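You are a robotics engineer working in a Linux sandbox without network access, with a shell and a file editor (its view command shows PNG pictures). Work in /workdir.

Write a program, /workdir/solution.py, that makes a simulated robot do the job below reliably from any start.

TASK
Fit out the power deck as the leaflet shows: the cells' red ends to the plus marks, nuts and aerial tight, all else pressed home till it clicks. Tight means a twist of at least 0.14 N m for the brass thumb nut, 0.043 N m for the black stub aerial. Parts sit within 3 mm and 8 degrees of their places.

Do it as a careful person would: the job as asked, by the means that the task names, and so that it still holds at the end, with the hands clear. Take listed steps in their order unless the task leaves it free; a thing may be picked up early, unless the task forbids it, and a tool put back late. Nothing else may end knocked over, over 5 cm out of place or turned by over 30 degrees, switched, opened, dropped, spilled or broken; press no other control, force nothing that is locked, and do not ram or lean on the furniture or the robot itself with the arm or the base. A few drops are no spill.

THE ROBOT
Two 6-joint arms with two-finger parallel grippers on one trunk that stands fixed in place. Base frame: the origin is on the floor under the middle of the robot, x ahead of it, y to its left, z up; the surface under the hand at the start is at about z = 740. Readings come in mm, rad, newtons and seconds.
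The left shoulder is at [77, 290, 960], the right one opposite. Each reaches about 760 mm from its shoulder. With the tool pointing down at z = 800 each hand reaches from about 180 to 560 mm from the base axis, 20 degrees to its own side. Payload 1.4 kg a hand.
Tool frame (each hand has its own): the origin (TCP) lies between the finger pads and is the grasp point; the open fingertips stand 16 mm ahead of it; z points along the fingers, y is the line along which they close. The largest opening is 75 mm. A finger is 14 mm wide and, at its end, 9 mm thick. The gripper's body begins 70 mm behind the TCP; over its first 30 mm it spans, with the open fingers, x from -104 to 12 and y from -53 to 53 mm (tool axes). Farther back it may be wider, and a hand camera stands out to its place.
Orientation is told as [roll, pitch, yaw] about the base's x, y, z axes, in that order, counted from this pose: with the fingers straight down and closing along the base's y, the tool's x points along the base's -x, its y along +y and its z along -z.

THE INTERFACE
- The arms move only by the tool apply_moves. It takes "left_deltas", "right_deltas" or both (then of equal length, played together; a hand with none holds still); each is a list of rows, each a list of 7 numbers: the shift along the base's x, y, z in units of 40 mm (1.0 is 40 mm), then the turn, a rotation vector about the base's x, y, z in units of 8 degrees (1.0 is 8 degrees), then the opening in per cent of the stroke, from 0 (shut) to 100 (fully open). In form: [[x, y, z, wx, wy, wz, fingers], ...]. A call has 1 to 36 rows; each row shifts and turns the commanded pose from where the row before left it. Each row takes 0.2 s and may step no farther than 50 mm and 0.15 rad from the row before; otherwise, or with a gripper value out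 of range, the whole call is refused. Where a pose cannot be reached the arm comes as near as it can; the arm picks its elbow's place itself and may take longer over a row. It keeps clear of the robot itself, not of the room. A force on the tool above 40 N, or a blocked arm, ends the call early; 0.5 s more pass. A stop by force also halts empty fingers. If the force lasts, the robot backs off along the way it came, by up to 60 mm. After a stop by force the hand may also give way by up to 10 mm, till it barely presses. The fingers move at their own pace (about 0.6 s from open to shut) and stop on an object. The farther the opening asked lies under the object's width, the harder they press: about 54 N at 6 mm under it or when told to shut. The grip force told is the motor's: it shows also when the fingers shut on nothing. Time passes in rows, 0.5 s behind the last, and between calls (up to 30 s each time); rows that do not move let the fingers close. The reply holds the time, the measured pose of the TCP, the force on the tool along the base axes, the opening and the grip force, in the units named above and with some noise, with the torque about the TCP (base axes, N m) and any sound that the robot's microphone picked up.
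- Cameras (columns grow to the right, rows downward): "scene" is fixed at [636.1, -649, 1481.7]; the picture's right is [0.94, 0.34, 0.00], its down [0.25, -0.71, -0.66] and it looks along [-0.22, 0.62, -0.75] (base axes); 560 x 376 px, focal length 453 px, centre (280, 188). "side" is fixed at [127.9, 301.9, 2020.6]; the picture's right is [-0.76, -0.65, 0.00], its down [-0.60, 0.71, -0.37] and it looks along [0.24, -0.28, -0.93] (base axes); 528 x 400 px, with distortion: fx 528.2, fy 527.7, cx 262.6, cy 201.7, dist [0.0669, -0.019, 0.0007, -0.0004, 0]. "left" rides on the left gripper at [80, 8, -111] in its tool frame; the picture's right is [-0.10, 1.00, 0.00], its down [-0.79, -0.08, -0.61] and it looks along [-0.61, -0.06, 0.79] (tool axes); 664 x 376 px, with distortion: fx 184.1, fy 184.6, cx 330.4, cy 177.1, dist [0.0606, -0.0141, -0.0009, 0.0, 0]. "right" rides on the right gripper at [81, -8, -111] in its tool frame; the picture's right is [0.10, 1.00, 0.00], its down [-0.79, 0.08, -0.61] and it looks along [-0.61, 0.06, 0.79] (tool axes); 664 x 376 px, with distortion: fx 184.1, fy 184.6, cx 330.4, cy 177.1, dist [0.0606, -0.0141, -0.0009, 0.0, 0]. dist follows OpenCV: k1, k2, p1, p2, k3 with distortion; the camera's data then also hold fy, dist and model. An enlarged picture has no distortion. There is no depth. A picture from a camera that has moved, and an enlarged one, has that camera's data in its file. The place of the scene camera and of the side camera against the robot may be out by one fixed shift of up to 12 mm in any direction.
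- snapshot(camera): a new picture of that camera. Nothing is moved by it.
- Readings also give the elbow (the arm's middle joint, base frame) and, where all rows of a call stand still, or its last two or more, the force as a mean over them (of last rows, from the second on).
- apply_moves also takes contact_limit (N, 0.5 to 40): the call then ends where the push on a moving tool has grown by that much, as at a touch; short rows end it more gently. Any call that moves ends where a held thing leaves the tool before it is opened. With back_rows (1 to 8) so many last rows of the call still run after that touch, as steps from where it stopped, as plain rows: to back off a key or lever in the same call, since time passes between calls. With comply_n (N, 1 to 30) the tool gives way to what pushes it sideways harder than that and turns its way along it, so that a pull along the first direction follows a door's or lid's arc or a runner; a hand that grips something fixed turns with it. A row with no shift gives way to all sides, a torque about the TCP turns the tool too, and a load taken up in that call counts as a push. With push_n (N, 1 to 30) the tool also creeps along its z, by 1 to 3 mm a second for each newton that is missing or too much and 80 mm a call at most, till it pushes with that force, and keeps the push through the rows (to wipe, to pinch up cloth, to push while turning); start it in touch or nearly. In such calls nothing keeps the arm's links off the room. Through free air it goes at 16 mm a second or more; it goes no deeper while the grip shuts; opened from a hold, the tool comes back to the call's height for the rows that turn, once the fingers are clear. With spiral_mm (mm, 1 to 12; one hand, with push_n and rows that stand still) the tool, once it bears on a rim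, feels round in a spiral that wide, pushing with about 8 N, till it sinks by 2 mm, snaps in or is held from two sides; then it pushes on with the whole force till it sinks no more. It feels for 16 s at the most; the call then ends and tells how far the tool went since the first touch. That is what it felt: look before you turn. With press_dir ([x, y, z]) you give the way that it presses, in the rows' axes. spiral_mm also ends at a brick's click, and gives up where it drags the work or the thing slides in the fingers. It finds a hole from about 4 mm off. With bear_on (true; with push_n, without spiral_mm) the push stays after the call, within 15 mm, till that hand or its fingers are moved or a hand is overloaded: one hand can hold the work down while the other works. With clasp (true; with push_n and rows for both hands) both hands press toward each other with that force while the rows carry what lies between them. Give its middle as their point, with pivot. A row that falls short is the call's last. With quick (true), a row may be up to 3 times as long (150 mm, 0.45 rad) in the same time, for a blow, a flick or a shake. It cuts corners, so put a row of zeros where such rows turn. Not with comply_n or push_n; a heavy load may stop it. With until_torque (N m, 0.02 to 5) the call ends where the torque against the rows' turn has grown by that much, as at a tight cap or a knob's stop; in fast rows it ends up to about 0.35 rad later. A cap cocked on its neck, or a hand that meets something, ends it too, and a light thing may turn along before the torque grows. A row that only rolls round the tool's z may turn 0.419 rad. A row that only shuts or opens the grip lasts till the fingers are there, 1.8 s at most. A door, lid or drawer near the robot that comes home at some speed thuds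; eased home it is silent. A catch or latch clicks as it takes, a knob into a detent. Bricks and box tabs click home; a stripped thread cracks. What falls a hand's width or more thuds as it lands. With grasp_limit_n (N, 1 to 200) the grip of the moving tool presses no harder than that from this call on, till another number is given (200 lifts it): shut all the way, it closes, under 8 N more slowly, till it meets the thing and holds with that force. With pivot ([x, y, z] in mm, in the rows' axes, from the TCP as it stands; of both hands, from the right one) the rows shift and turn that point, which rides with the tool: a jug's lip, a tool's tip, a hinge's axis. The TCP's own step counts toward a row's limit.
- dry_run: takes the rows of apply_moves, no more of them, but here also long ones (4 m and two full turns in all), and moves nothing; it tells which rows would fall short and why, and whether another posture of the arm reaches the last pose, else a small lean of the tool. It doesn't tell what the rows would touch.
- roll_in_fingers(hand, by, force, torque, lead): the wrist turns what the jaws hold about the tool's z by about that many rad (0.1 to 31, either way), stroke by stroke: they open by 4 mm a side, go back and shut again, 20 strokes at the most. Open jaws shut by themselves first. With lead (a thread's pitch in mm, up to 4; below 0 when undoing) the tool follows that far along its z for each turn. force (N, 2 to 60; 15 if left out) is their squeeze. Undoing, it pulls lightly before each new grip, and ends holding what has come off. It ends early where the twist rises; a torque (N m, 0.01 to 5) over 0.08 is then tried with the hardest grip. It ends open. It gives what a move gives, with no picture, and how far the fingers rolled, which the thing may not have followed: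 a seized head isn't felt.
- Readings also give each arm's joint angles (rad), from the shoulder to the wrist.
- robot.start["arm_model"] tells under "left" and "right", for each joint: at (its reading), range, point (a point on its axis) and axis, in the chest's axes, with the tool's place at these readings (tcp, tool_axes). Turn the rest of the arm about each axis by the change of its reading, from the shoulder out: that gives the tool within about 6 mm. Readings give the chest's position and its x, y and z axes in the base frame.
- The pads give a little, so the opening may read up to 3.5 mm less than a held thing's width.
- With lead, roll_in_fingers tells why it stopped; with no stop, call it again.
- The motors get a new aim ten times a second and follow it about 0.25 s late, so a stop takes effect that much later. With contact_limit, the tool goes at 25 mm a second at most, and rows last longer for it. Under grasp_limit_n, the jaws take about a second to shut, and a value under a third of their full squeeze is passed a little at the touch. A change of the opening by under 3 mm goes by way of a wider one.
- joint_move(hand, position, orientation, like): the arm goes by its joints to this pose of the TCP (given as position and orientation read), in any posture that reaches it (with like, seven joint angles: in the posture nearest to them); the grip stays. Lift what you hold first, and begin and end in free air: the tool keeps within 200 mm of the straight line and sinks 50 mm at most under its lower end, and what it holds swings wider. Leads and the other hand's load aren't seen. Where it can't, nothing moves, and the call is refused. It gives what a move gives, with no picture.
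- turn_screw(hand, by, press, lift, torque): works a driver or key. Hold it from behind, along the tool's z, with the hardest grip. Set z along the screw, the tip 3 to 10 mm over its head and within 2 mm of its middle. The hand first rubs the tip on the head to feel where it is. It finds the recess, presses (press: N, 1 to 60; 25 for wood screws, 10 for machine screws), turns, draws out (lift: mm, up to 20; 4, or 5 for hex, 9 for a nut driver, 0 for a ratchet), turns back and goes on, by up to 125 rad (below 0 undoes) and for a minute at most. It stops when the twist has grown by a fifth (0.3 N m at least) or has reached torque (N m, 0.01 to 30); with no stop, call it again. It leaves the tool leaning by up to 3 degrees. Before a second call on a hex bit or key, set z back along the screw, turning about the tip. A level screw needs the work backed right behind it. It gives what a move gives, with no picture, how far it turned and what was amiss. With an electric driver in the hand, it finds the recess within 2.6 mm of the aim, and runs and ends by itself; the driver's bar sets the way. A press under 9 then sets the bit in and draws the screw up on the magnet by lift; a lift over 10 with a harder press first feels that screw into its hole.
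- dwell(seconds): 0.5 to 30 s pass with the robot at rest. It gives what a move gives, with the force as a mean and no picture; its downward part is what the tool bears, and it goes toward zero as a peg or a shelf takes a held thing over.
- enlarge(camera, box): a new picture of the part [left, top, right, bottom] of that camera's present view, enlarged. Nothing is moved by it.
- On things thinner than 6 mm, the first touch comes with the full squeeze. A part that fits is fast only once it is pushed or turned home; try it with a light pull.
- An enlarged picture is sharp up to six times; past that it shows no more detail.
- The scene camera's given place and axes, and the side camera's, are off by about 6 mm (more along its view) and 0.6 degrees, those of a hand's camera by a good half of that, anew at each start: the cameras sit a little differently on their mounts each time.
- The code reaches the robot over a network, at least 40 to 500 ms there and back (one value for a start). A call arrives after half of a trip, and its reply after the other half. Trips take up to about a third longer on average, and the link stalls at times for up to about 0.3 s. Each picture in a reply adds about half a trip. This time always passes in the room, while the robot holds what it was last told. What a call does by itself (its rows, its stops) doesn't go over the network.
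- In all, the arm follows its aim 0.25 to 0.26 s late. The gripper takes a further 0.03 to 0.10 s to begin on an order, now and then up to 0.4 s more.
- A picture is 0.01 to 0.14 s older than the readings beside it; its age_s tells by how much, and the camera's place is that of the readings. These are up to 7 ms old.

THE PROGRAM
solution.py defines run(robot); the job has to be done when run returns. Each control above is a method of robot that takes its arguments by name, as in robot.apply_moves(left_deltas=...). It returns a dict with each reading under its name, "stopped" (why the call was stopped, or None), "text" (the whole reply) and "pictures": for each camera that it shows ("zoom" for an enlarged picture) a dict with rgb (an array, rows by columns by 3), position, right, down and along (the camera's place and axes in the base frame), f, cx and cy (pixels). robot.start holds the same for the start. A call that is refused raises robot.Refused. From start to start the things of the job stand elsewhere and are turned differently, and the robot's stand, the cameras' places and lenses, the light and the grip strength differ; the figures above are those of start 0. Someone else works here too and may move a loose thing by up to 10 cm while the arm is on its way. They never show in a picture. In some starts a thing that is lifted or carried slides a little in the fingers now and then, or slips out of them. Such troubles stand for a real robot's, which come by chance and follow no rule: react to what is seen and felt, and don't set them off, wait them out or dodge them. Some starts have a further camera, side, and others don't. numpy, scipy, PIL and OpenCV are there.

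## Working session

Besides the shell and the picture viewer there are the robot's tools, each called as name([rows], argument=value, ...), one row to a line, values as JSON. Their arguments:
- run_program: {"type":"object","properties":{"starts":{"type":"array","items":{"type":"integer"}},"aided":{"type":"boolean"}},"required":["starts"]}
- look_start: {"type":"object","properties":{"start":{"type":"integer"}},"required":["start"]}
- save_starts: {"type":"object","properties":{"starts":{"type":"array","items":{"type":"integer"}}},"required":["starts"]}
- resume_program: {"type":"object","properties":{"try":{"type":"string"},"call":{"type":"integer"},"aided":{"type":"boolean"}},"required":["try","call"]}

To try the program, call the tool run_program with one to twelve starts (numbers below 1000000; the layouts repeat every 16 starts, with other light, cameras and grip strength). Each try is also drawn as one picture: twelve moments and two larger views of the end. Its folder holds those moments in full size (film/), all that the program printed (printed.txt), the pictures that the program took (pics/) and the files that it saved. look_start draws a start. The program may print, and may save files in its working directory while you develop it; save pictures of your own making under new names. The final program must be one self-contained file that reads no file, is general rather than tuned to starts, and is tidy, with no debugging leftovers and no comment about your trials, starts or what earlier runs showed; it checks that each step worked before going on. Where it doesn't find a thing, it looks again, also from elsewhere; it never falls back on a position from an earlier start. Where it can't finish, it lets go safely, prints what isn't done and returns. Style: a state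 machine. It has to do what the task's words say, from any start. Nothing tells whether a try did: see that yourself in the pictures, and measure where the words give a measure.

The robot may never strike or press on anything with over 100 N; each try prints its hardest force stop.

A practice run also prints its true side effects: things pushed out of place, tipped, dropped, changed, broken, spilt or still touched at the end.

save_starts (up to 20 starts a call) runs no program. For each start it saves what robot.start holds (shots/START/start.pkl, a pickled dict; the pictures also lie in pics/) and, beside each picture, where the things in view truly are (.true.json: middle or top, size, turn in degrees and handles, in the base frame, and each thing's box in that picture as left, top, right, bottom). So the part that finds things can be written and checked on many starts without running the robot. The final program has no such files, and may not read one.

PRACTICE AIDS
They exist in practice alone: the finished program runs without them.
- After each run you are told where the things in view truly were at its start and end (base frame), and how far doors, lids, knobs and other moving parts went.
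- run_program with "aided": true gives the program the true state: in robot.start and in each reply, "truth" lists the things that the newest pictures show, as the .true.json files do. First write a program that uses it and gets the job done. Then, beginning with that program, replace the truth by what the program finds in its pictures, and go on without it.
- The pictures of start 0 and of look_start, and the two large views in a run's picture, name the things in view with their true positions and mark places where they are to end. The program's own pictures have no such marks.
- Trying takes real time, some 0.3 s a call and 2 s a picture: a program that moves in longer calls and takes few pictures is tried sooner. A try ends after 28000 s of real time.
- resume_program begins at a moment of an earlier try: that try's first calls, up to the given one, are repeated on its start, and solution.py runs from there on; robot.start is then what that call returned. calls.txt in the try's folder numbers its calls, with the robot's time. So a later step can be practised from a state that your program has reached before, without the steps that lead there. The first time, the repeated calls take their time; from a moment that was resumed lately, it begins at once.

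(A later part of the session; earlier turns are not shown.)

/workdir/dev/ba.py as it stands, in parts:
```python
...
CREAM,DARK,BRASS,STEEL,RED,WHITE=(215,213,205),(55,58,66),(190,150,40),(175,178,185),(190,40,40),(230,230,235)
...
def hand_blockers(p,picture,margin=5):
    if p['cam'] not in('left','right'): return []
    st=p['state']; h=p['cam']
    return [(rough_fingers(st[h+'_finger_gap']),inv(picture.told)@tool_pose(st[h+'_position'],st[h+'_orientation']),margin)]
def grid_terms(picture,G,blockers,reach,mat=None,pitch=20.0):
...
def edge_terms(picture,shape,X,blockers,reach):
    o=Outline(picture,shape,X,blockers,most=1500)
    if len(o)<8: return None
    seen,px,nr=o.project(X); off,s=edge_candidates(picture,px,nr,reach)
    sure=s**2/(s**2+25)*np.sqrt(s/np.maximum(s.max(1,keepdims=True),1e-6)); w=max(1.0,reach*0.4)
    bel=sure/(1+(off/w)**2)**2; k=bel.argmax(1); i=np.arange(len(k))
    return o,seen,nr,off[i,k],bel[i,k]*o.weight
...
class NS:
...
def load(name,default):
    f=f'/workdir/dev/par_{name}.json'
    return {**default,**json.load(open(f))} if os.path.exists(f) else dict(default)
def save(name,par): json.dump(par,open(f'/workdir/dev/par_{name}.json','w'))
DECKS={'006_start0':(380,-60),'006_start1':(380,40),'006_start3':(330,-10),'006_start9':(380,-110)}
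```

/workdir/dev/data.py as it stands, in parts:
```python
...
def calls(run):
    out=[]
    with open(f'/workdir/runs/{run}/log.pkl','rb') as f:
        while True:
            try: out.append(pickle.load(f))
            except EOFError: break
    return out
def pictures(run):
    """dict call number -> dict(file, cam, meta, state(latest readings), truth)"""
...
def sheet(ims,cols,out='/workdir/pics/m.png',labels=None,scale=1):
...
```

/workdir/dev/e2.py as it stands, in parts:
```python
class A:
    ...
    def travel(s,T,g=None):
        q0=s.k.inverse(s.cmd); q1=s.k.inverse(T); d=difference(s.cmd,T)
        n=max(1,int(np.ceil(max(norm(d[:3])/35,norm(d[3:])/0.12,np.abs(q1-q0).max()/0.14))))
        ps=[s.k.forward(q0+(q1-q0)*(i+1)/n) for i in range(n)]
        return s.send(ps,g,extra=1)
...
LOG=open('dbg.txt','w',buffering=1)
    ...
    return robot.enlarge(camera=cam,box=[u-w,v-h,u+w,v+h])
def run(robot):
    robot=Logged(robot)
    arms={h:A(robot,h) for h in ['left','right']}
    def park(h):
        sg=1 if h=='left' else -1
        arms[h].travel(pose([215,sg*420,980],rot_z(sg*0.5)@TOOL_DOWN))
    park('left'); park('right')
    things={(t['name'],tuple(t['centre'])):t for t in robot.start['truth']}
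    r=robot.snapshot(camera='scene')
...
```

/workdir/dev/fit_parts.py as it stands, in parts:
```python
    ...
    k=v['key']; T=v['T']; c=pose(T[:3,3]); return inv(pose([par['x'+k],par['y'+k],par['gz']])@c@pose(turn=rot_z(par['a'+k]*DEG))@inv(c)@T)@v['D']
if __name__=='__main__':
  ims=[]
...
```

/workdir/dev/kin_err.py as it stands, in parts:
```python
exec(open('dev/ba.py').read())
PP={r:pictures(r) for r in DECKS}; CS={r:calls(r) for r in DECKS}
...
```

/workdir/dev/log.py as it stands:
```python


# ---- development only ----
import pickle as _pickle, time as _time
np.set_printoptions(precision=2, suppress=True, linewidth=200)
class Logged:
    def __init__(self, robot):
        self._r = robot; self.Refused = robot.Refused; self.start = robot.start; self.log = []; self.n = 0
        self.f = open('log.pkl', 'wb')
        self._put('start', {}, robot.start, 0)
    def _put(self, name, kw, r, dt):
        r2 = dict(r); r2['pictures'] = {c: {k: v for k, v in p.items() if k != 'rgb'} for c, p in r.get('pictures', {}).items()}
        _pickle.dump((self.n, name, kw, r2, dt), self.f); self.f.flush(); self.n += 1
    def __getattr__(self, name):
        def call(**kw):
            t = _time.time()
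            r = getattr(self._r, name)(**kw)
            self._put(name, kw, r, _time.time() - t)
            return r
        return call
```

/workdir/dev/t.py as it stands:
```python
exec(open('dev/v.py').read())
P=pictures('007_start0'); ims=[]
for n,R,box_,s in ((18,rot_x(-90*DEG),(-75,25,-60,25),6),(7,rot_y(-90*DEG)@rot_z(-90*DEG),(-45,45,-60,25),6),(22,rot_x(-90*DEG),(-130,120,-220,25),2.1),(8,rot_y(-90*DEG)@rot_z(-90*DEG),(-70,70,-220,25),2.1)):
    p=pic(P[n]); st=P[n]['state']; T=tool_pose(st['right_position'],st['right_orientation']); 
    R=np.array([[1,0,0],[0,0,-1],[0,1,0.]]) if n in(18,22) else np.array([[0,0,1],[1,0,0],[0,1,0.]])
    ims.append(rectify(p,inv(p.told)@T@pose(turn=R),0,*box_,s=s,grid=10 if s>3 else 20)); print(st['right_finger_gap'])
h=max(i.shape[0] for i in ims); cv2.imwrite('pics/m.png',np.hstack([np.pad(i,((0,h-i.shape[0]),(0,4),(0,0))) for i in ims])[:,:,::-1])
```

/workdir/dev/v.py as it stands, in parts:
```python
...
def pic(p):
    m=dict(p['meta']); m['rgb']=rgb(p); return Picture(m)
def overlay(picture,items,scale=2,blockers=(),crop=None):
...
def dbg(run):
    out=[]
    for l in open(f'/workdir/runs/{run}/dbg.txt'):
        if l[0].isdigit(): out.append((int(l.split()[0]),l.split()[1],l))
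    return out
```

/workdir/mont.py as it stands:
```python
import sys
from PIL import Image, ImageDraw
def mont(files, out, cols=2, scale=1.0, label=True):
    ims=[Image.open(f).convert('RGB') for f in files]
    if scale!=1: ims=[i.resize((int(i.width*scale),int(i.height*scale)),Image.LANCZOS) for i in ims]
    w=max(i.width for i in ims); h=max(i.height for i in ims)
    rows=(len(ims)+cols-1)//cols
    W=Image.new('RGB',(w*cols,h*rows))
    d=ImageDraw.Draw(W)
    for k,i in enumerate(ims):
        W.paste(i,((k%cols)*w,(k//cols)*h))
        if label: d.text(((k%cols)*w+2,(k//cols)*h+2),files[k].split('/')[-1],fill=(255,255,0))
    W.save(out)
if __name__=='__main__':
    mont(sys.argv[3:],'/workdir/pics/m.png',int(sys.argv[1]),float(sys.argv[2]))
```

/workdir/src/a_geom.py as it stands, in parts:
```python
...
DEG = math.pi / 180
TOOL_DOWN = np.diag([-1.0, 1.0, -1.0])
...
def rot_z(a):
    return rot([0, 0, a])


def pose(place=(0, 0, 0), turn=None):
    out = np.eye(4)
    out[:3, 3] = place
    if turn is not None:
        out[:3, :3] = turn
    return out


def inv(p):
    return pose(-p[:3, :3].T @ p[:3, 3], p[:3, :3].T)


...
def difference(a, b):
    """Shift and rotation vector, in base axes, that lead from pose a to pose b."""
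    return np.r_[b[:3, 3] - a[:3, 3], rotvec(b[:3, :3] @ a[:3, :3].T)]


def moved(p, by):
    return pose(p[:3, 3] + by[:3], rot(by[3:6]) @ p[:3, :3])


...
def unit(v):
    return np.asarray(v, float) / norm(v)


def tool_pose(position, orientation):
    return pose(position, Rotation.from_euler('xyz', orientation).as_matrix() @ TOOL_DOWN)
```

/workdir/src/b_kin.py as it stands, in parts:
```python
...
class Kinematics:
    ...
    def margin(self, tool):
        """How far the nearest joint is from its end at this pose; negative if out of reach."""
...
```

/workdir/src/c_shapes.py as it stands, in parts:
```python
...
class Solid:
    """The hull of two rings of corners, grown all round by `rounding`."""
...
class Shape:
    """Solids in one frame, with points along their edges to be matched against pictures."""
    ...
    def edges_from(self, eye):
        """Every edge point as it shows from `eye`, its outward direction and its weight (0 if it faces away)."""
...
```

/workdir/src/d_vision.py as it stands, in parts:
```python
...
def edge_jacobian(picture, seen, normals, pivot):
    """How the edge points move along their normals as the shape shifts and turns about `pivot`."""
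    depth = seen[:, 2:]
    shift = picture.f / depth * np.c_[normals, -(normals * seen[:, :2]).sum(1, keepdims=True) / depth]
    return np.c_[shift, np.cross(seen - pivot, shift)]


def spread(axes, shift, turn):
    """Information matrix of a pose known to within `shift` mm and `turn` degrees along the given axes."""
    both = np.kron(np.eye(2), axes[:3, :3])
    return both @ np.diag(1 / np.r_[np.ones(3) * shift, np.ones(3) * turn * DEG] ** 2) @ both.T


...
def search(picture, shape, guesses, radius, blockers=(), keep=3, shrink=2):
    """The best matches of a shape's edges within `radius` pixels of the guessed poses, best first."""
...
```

View /workdir/pics/m.png

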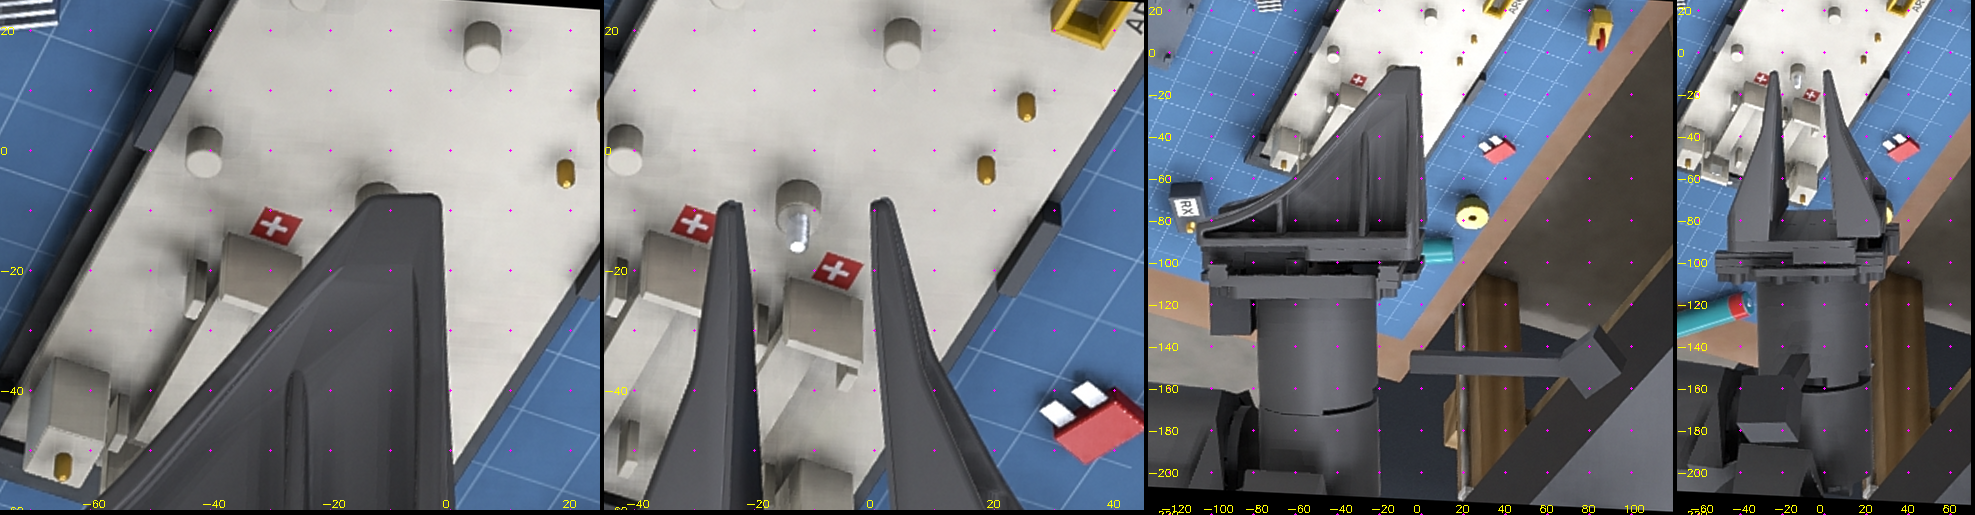

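```bash
cd /workdir; cat > dev/fit_fingers.py <<'EOF'
exec(open('dev/ba.py').read())
F0=dict(f0=6.2,b0=-6.2,i0=0,t0=3.0,z1=-11,f1=7.5,b1=-29,i1=0.3,t1=7.3,f2=9,b2=-61,i2=1.5,t2=20.5,r=0.6,tb1=7.3,tb2=20)
def fingers(par,gap):
    p=NS(par); out=[]; r=p.r
    for s in (1,-1):
        def ring(z,f,b,i,t,tb): return [[b+r*1.3,s*(gap/2+i+r),z],[f-r,s*(gap/2+i+r),z],[f-r,s*(gap/2+t-r),z],[b+r*1.3,s*(gap/2+tb-r),z]]
        a,b,c=ring(16-r,p.f0,p.b0,p.i0,p.t0,p.t0),ring(p.z1,p.f1,p.b1,p.i1,p.t1,p.t1),ring(-48,p.f2,p.b2,p.i2,p.t2,p.t2)
        out+=[Solid(b,a,DARK,r,crease=0),Solid(c,b,DARK,r,crease=0)]
    return out
if __name__=='__main__':
    par=load('finger',F0); views=[]
    P=pictures('007_start0')
    for n in (4,7,11,14,18,21,25,28,40,43):
        p=pic(P[n]); st=P[n]['state']; views.append(dict(picture=p,gap=st['right_finger_gap'],g=inv(p.told)@tool_pose(st['right_position'],st['right_orientation']),n=n,key='s',rad=110))
    for run in DECKS:
        P=pictures(run)
        for n,h,l in dbg(run):
            if 'fingers' in l and l.split()[3] in('60','30','0') and n in P:
                p=pic(P[n]); st=P[n]['state']; views.append(dict(picture=p,gap=st[h+'_finger_gap'],g=inv(p.told)@tool_pose(st[h+'_position'],st[h+'_orientation']),n=n,key=run[-1]+h[0],rad=70))
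    for v in views:
        sh=Shape(fingers(par,v['gap']),1.0); p=v['picture']; g=v['g']
        gs=[moved(g,np.r_[unit(g[:3,3])*d,0,0,a*DEG]) for d in (-6,0,6) for a in ((-3,0,3) if v['key']=='s' else (0,))]
        f=search(p,sh,gs,v['rad'],keep=2); v['I']=spread(g,6,3 if v['key']=='s' else 0.35); v['prior']=lambda X,g=g: pose(X[:3,3],g[:3,:3])
        F=max((Fit(p,sh,x,v['prior'](x),v['I'],reaches=(12,8,5)) for s,x in f),key=lambda F:F.score); v['X']=F.pose
    free=[k for k in F0 if k not in('f0','tb1','tb2')]; eps=0.05
    for reach in (12,10,8,6,5,4,4,3,3,3):
        n=len(free); H=np.eye(n)*2; gr=np.zeros(n); keep=[]; tot=[]
        for v in views:
            p,X=v['picture'],v['X']; sh=Shape(fingers(par,v['gap']),1.0); alts=[Shape(fingers({**par,k:par[k]+eps},v['gap']),1.0,sh.counts) for k in free]
            o,seen,nr,e,w=edge_terms(p,sh,X,[],reach); w=w*(o.points[:,2]>-44); J=edge_jacobian(p,seen,nr,X[:3,3]); eye=inv(X)[:3,3]
            Jp=np.stack([((a.edges_from(eye)[0][o.index]-o.points).clip(-3*eps,3*eps)@X[:3,:3].T*J[:,:3]).sum(1)/eps for a in alts],1)
            w=w/(0.6**2+(0.22*p.f/seen[:,2])**2)*(3 if v['key']=='s' else 1)
            A=(J.T*w)@J+v['I']; B=(J.T*w)@Jp; a=(J.T*w)@e+v['I']@difference(X,v['prior'](X)); Ai=np.linalg.inv(A)
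            H+=(Jp.T*w)@Jp-B.T@Ai@B; gr+=(Jp.T*w)@e-B.T@Ai@a; keep.append((v,Ai,B,a)); tot.append(np.sqrt((w*e*e).sum()/w.sum()))
        d=np.linalg.solve(H,gr)
        for k,x in zip(free,d): par[k]+=float(x)
        for v,Ai,B,a in keep: v['X']=moved(v['X'],Ai@(a-B@d))
    print(np.mean(tot),{k:round(x,2) for k,x in par.items()}); save('finger',par)
    for key in sorted({v['key'] for v in views}-{'s'}):
        E=np.array([difference(v['g'],v['X']) for v in views if v['key']==key]); print(key,np.median(E[:,:3],0),E[:,:3].std(0),np.median(E[:,3:],0)/DEG,E[:,3:].std(0)/DEG)
    sheet([overlay(v['picture'],[(Shape(fingers(par,v['gap']),1.0),v['X'])],1.0) for v in [views[i] for i in (1,3,4,10,11,13)]],3)
EOF
python3 dev/fit_fingers.py
```

```text
0.5494886288923468 {'f0': 6.2, 'b0': -8.65, 'i0': -0.86, 't0': 3.66, 'z1': -8.55, 'f1': 6.32, 'b1': -27.53, 'i1': -0.06, 't1': 6.11, 'f2': 7.05, 'b2': -64.49, 'i2': 2.59, 't2': 22.0, 'r': 2.54, 'tb1': 7.3, 'tb2': 20}
0l [-1.15 -2.26 -7.54] [0.11 1.33 9.1 ] [ 0.05 -0.18 -0.3 ] [0.13 0.15 0.22]
0r [ 3.98 -1.71 -9.7 ] [0.22 1.03 6.15] [ 0.07 -0.04  0.12] [0.15 0.11 0.13]
1l [-0.32 -1.99 -1.43] [ 0.12  2.05 16.52] [ 0.01  0.07 -0.06] [0.08 0.54 0.32]
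3l [-1.19 -1.79  5.03] [ 0.05  2.26 20.17] [ 0.07  0.05 -0.21] [0.12 0.53 0.29]
3r [-1.59 -1.69 -2.92] [ 0.21  1.86 13.93] [0.04 0.01 0.37] [0.1  0.47 0.21]
9l [ 1.93 -1.12 -4.59] [ 0.14  1.93 15.15] [ 0.11  0.01 -0.02] [0.16 0.26 0.07]
9r [  0.63   1.92 -10.63] [ 0.08  1.67 18.69] [-0.04  0.08  0.28] [0.08 0.58 0.4 ]
```

View /workdir/pics/m.png

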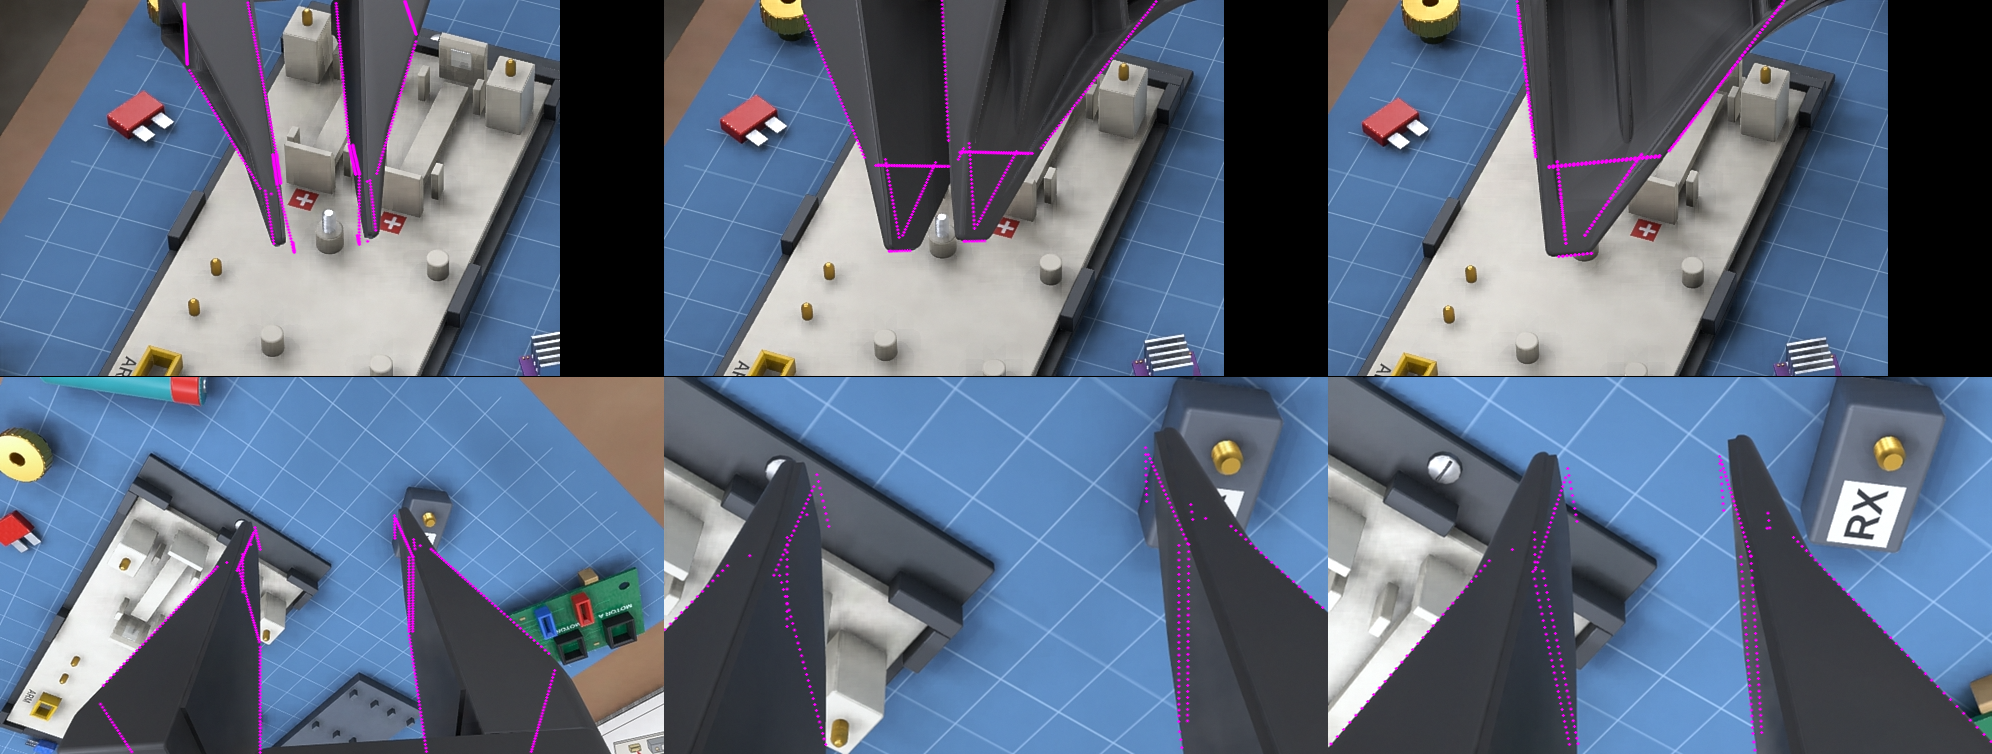

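```bash
cd /workdir; rm dev/par_finger.json; python3 - <<'EOF'
s=open('dev/fit_fingers.py').read()
s=s.replace("r=0.6,","r=0.0,").replace("('f0','tb1','tb2')","('f0','tb1','tb2','r')")
a=s.index("    for reach in (12,10"); b=s.index("    print(np.mean(tot)")
s=s[:a]+'''    groups={}
    for v in views: groups.setdefault(v['key']+(str(v['n']) if v['key']=='s' else ''),[]).append(v)
    for vs in groups.values():
        for v in vs: v['X']=vs[min(1,len(vs)-1)]['X']
    for reach in (16,12,12,10,10,8,8,6,5,4,4,3,3,3):
        n=len(free); H=np.eye(n)*4; gr=np.zeros(n); keep=[]; tot=[]
        for vs in groups.values():
            X=vs[0]['X']; A=vs[0]['I'].copy(); B=np.zeros((6,n)); a=A@difference(X,vs[0]['prior'](X))
            for v in vs:
                p=v['picture']; sh=Shape(fingers(par,v['gap']),0.7); alts=[Shape(fingers({**par,k:par[k]+eps},v['gap']),0.7,sh.counts) for k in free]
                o,seen,nr,e,w=edge_terms(p,sh,X,[],reach); w=w*(o.points[:,2]>-44); J=edge_jacobian(p,seen,nr,X[:3,3]); eye=inv(X)[:3,3]
                Jp=np.stack([((a_.edges_from(eye)[0][o.index]-o.points).clip(-3*eps,3*eps)@X[:3,:3].T*J[:,:3]).sum(1)/eps for a_ in alts],1)
                w=w/(0.6**2+(0.22*p.f/seen[:,2])**2)*(3 if v['key']=='s' else 1)
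                A+=(J.T*w)@J; B+=(J.T*w)@Jp; a+=(J.T*w)@e; H+=(Jp.T*w)@Jp; gr+=(Jp.T*w)@e; tot.append(np.sqrt((w*e*e).sum()/w.sum()))
            Ai=np.linalg.inv(A); H-=B.T@Ai@B; gr-=B.T@Ai@a; keep.append((vs,Ai,B,a))
        d=np.linalg.solve(H,gr)
        for k,x in zip(free,d): par[k]+=float(x)
        for vs,Ai,B,a in keep:
            for v in vs: v['X']=moved(v['X'],Ai@(a-B@d))
'''+s[b:]
s=s.replace("print(key,np.median(E[:,:3],0),E[:,:3].std(0),np.median(E[:,3:],0)/DEG,E[:,3:].std(0)/DEG)","v=[v for v in views if v['key']==key][0]; print(key,E[0,:3],E[0,3:]/DEG,'mount shift, camera axes',v['g'][:3,:3]@(inv(v['X'])[:3,3]-inv(v['g'])[:3,3]),'tool axes',inv(v['X'])[:3,3]-inv(v['g'])[:3,3])")
open('dev/fit_fingers.py','w').write(s)
EOF
python3 dev/fit_fingers.py
```

```text
0.6832479773582878 {'f0': 6.2, 'b0': -4.09, 'i0': -0.65, 't0': 1.9, 'z1': -8.39, 'f1': 6.74, 'b1': -24.87, 'i1': -0.28, 't1': 5.9, 'f2': 7.65, 'b2': -59.54, 'i2': 2.28, 't2': 22.08, 'r': 0.0, 'tb1': 7.3, 'tb2': 20}
0l [-1.03 -0.49 -8.82] [ 1.14 -0.09 -0.21] mount shift, camera axes [ 0.81 -2.05  8.75] tool axes [-3.79  0.43  8.17]
0r [  3.58   0.04 -10.82] [ 1.09 -0.16 -0.2 ] mount shift, camera axes [-3.93 -2.46 10.79] tool axes [-5.02 -3.45 10.04]
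1l [-0.22 -0.32 -1.23] [ 0.83  0.39 -0.08] mount shift, camera axes [ 1.14 -1.63  1.18] tool axes [0.46 1.2  1.93]
3l [-1.19 -0.4   5.38] [ 1.18  0.3  -0.33] mount shift, camera axes [ 1.91 -2.48 -5.43] tool axes [ 5.07  2.41 -2.78]
3r [-1.71 -0.15 -3.37] [ 1.24 -0.37  0.67] mount shift, camera axes [ 0.88 -2.78  3.29] tool axes [0.26 0.86 4.3 ]
9l [ 2.17  0.48 -5.04] [1.22 0.32 0.02] mount shift, camera axes [-1.43 -3.29  4.98] tool axes [-0.3  -1.47  5.95]
9r [  0.58   3.67 -11.79] [ 0.73 -0.28  0.33] mount shift, camera axes [-1.21 -5.27 11.81] tool axes [-3.17 -0.9  12.56]
```

View /workdir/pics/m.png

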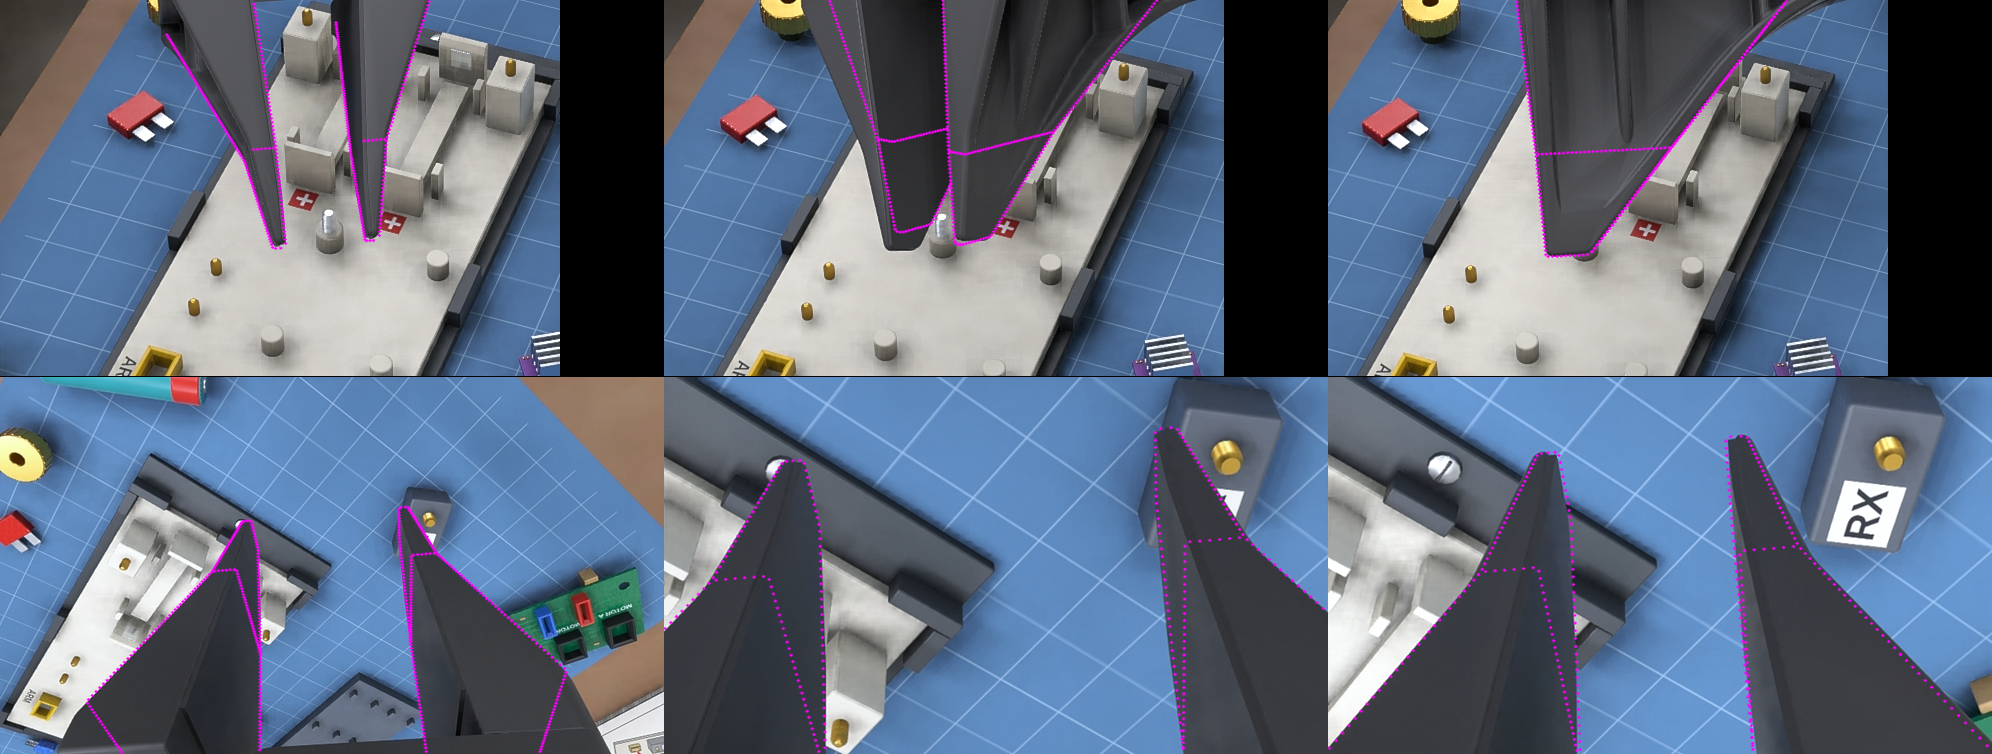

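```bash
cd /workdir; sed -i "s/3 if v\['key'\]=='s' else 0.35/3 if v['key']=='s' else 0.01/; s/for n in (4,7,11,14,18,21,25,28,40,43)/for n in (4,7,11,18,21,25,28,40)/" dev/fit_fingers.py; python3 - <<'EOF'
s=open('/workdir/dev/fit_fingers.py').read()
s=s.replace("def ring(z,f,b,i,t,tb): return [[b+r*1.3,s*(gap/2+i+r),z],[f-r,s*(gap/2+i+r),z],[f-r,s*(gap/2+t-r),z],[b+r*1.3,s*(gap/2+tb-r),z]]",
"def ring(z,f,b,i,t,tb): return [[b,s*(gap/2+i),z],[f,s*(gap/2+i),z],[f,s*(gap/2+t),z],[b,s*(gap/2+tb),z]]")
s=s.replace("ring(p.z1,p.f1,p.b1,p.i1,p.t1,p.t1),ring(-48,p.f2,p.b2,p.i2,p.t2,p.t2)","ring(p.z1,p.f1,p.b1,p.i1,p.t1,p.t1),ring(-48,p.f2,p.b2,p.i2,p.t2,p.t2)")
s=s.replace("out+=[Solid(b,a,DARK,r,crease=0),Solid(c,b,DARK,r,crease=0)]","a2=np.array(a)*1.0; b2=np.array(b)+(np.array(b)-a)*0.02; out+=[Solid(b2,a,DARK,r,crease=0),Solid(c,b,DARK,r,crease=0)]")
s=s.replace("w=w*(o.points[:,2]>-44)","w=w*(o.points[:,2]>-44)*((np.abs(o.tangents[:,2])>0.3)|(o.points[:,2]>15))*np.where(o.points[:,2]>15,4,1)")
open('/workdir/dev/fit_fingers.py','w').write(s)
EOF
python3 dev/fit_fingers.py;python3 dev/fit_fingers.py
```

```text
0.6778352839010001 {'f0': 6.2, 'b0': -4.92, 'i0': -0.41, 't0': 1.91, 'z1': -13.12, 'f1': 7.19, 'b1': -30.2, 'i1': 0.17, 't1': 6.84, 'f2': 8.13, 'b2': -61.09, 'i2': 1.97, 't2': 21.13, 'r': 0.0, 'tb1': 7.3, 'tb2': 20}
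0l [-1.   -0.79 -7.93] [-0.   -0.01 -0.01] mount shift, camera axes [0.98 0.79 7.93] tool axes [-5.55  0.44  5.79]
0r [ 3.69 -0.35 -9.45] [ 0.  0. -0.] mount shift, camera axes [-3.69  0.35  9.45] tool axes [-6.38 -3.07  7.27]
1l [-0.19 -0.6  -0.16] [-0.  0. -0.] mount shift, camera axes [0.2  0.6  0.16] tool axes [-0.59  0.15 -0.24]
3l [-1.11 -0.68  6.58] [ 0.    0.   -0.01] mount shift, camera axes [ 1.12  0.67 -6.58] tool axes [ 3.36  1.46 -5.62]
3r [-1.83 -0.57 -2.18] [ 0.   -0.    0.01] mount shift, camera axes [1.83 0.56 2.18] tool axes [-1.59  2.    1.38]
9l [ 2.19  0.29 -4.17] [0.   0.   0.01] mount shift, camera axes [-2.18 -0.29  4.17] tool axes [-2.1  -2.4   3.47]
9r [  0.45   3.39 -10.85] [-0.  0.  0.] mount shift, camera axes [-0.44 -3.38 10.85] tool axes [-4.   -0.05 10.64]
0.6743124847879486 {'f0': 6.2, 'b0': -4.89, 'i0': -0.41, 't0': 1.93, 'z1': -13.05, 'f1': 7.2, 'b1': -30.16, 'i1': 0.16, 't1': 6.82, 'f2': 8.28, 'b2': -61.19, 'i2': 1.97, 't2': 21.02, 'r': 0.0, 'tb1': 7.3, 'tb2': 20}
0l [-1.   -0.78 -7.94] [-0.   -0.01 -0.01] mount shift, camera axes [0.98 0.79 7.94] tool axes [-5.55  0.44  5.8 ]
0r [ 3.68 -0.35 -9.44] [ 0.  0. -0.] mount shift, camera axes [-3.68  0.34  9.44] tool axes [-6.38 -3.06  7.26]
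1l [-0.19 -0.6  -0.16] [-0.  0.  0.] mount shift, camera axes [0.2  0.6  0.16] tool axes [-0.59  0.14 -0.24]
3l [-1.11 -0.68  6.57] [ 0.  0. -0.] mount shift, camera axes [ 1.12  0.67 -6.57] tool axes [ 3.36  1.45 -5.61]
3r [-1.83 -0.56 -2.18] [ 0.   -0.    0.01] mount shift, camera axes [1.83 0.55 2.18] tool axes [-1.58  2.    1.39]
9l [ 2.19  0.3  -4.19] [0.   0.   0.01] mount shift, camera axes [-2.18 -0.31  4.19] tool axes [-2.1 -2.4  3.5]
9r [  0.45   3.4  -10.85] [-0.  0.  0.] mount shift, camera axes [-0.44 -3.39 10.85] tool axes [-3.99 -0.05 10.66]
```

View /workdir/pics/m.png

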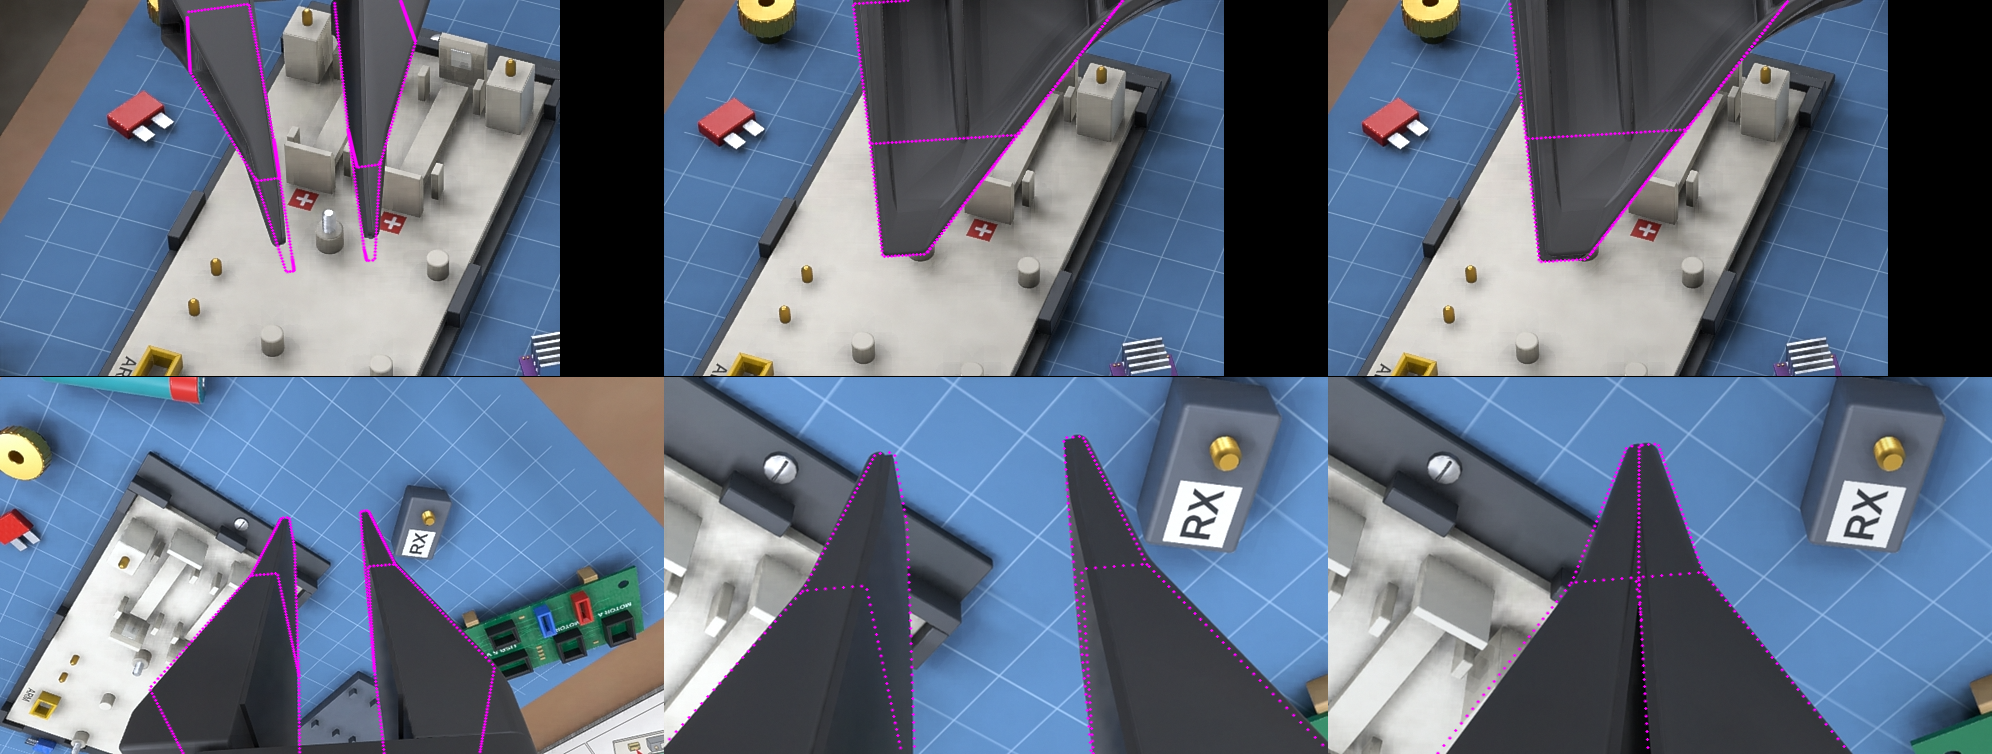

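```bash
cd /workdir; ls runs; cat > dev/t.py <<'EOF'
import sys,glob,os; sys.path.insert(0,'dev')
from data import *
seen=set()
for d in sorted(glob.glob('runs/*/log.pkl')):
    for n,name,kw,r,dt in calls(d.split('/')[1]):
        ls=[l for l in r['text'].split('\n') if not re.match(r'(t|left_|right_|chest)[a-z_ ]*:',l)]
        key=re.sub(r'[-\d.]+','#',' '.join(ls))
        if key not in seen: seen.add(key); print(d.split('/')[1],n,name,{k:v for k,v in kw.items() if 'deltas' not in k},r['stopped'],ls,[k for k in r if not re.match(r'left_|right_|chest|t$|text|pictures|stopped|truth',k)])
EOF
python3 dev/t.py | cut -c1-900
```

```text
002_start0
003_start12
004_start0
005_start0
005_start16
005_start32
005_start48
006_start0
006_start1
006_start3
006_start9
007_start0
005_start0 0 start {} None [] ['arm_model']
005_start0 1 apply_moves {} None ["right joints allow a turn about the tool's z of: [1.571, -2.618]"] ["right joints allow a turn about the tool's z of"]
005_start0 85 apply_moves {'contact_limit': 3} stopped in row 3 (right hand): the force on the tool changed by as much as was asked; the commanded pose now lies on the row's line, as far along as the tool got ["right joints allow a turn about the tool's z of: [2.269, -1.745]", "stopped in row 3 (right hand): the force on the tool changed by as much as was asked; the commanded pose now lies on the row's line, as far along as the tool got"] ["right joints allow a turn about the tool's z of"]
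006_start0 1 apply_moves {} None ["left joints allow a turn about the tool's z of: [2.094, -2.269]"] ["left joints allow a turn about the tool's z of"]
006_start0 3 snapshot {'camera': 'scene'} None ['taken'] ['taken']
006_start0 4 enlarge {'camera': 'scene', 'box': [np.float64(319.44786887235165), np.float64(125.68809425969035), np.float64(412.781202205685), np.float64(188.35476092635702)]} None ['6.00 times; it has an f, cx and cy of its own'] ['6.00 times; it has an f, cx and cy of its own']
006_start3 100 apply_moves {} None ["left hand out of reach, approached as far as the arm can: row 8 (row 8: the arm would meet the robot's body; short by 4.0 mm and 0.087 rad)", "left joints allow a turn about the tool's z of: [0.0, -3.491]"] ['left hand out of reach, approached as far as the arm can', "left joints allow a turn about the tool's z of"]
```

```bash
cd /workdir; cat > dev/e4.py <<'EOF'
def run(robot):
    robot=Logged(robot)
    a=A(robot,'right'); b=A(robot,'left'); b.travel(pose([215,420,980],rot_z(0.5)@TOOL_DOWN))
    a.travel(pose([330,-200,860],TOOL_DOWN)); first=[1]
    def ok(T):
        d=difference(a.cmd,T); r=robot.dry_run(right_deltas=[list(d[:3]/40)+list(d[3:]/8/DEG)+[100]])
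        if first: print(r['text'],file=LOG); first.pop()
        return r['text']
    for y in (100,0,-100,-200,-300,-400,-500):
        for z in (758,800,860):
            for roll in (0,60,-90):
                for x in (150,):
                    az=math.atan2(y+300,x+100-60); T=pose([x,y,z],rot_z(roll*DEG)@TOOL_DOWN)
                    S=pose([330,y,z],T[:3,:3]); d0=difference(a.cmd,S)
                    rows=[list(d0[:3]/40)+list(d0[3:]/8/DEG)+[100]]+[[-10/40,0,0,0,0,0,100]]*20
                    t=robot.dry_run(right_deltas=rows)['text']; 
                    if first: print(t,file=LOG); first.pop()
                    m=[330-10*i for i in range(21) if a.k.margin(pose([330-10*i,y,z],T[:3,:3]))<0]
                    print(y,z,roll,m[:1],m[-1:],t[:330].replace('\n',' | '),file=LOG)
EOF
python3 - <<'EOF'
s=open('/workdir/dev/e2.py').read(); s=s[:s.index('def run(')]
open('/workdir/solution.py','w').write(open('/workdir/src/a_geom.py').read()+open('/workdir/src/b_kin.py').read()+open('/workdir/dev/log.py').read()+s+open('/workdir/dev/e4.py').read())
EOF
python3 mont.py 4 0.85 shots/{0,1,2,3,4,5,6,7,8,9,10,11,12,13,14,15}/pics/000_scene.png
```

```text
(no output)
```

run_program(starts=[0], aided=true)

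```text
start 0: the program ran to its end; ended at 21 s after 65 calls; force stops 0; side effects: none; picture: runs/008_start0/film.png
truly, at the start (base frame, mm): green main board middle [574.0, 109.0, 755.0], turned -115.0 degrees; brass thumb nut middle [280.0, 40.0, 749.0], turned 147.0 degrees; brass thumb nut middle [630.0, -28.0, 749.0], turned -55.0 degrees; teal round cell middle [340.0, 194.0, 749.0], turned -130.0 degrees; teal round cell middle [302.0, 99.0, 749.0], turned 29.0 degrees; orange cell clamp middle [425.0, -345.0, 745.0], turned -14.0 degrees; finned motor driver middle [478.0, -135.0, 750.0], turned 5.0 degrees; finned motor driver middle [474.0, -82.0, 750.0], turned 122.0 degrees; green charger module middle [400.0, -246.0, 748.0], turned -98.0 degrees; red fuse middle [289.0, -14.0, 743.0], turned 155.0 degrees; blue fuse middle [360.0, -195.0, 745.0], turned 90.0 degrees; black relay middle [551.0, -357.0, 752.0], turned -170.0 degrees; grey radio receiver middle [454.0, 120.0, 750.0], turned 119.0 degrees; black stub aerial middle [625.0, -290.0, 771.0], turned 174.0 degrees; yellow arming link middle [283.0, -142.0, 756.0], turned -74.0 degrees; cream power deck middle [380.0, -60.0, 761.0], turned -90.0 degrees
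truly, at the end (base frame, mm): green main board middle [574.0, 109.0, 755.0], turned -115.0 degrees; brass thumb nut middle [280.0, 40.0, 749.0], turned 147.0 degrees; brass thumb nut middle [630.0, -28.0, 749.0], turned -55.0 degrees; teal round cell middle [340.0, 194.0, 749.0], turned -130.0 degrees; teal round cell middle [302.0, 99.0, 749.0], turned 29.0 degrees; orange cell clamp middle [425.0, -345.0, 745.0], turned -14.0 degrees; finned motor driver middle [478.0, -135.0, 750.0], turned 5.0 degrees; finned motor driver middle [474.0, -82.0, 750.0], turned 122.0 degrees; green charger module middle [400.0, -246.0, 748.0], turned -98.0 degrees; red fuse middle [289.0, -14.0, 743.0], turned 155.0 degrees; blue fuse middle [360.0, -195.0, 745.0], turned 90.0 degrees; black relay middle [551.0, -357.0, 752.0], turned -170.0 degrees; grey radio receiver middle [454.0, 120.0, 750.0], turned 119.0 degrees; black stub aerial middle [625.0, -290.0, 771.0], turned 174.0 degrees; yellow arming link middle [283.0, -142.0, 756.0], turned -74.0 degrees; cream power deck middle [380.0, -60.0, 761.0], turned -90.0 degrees
```

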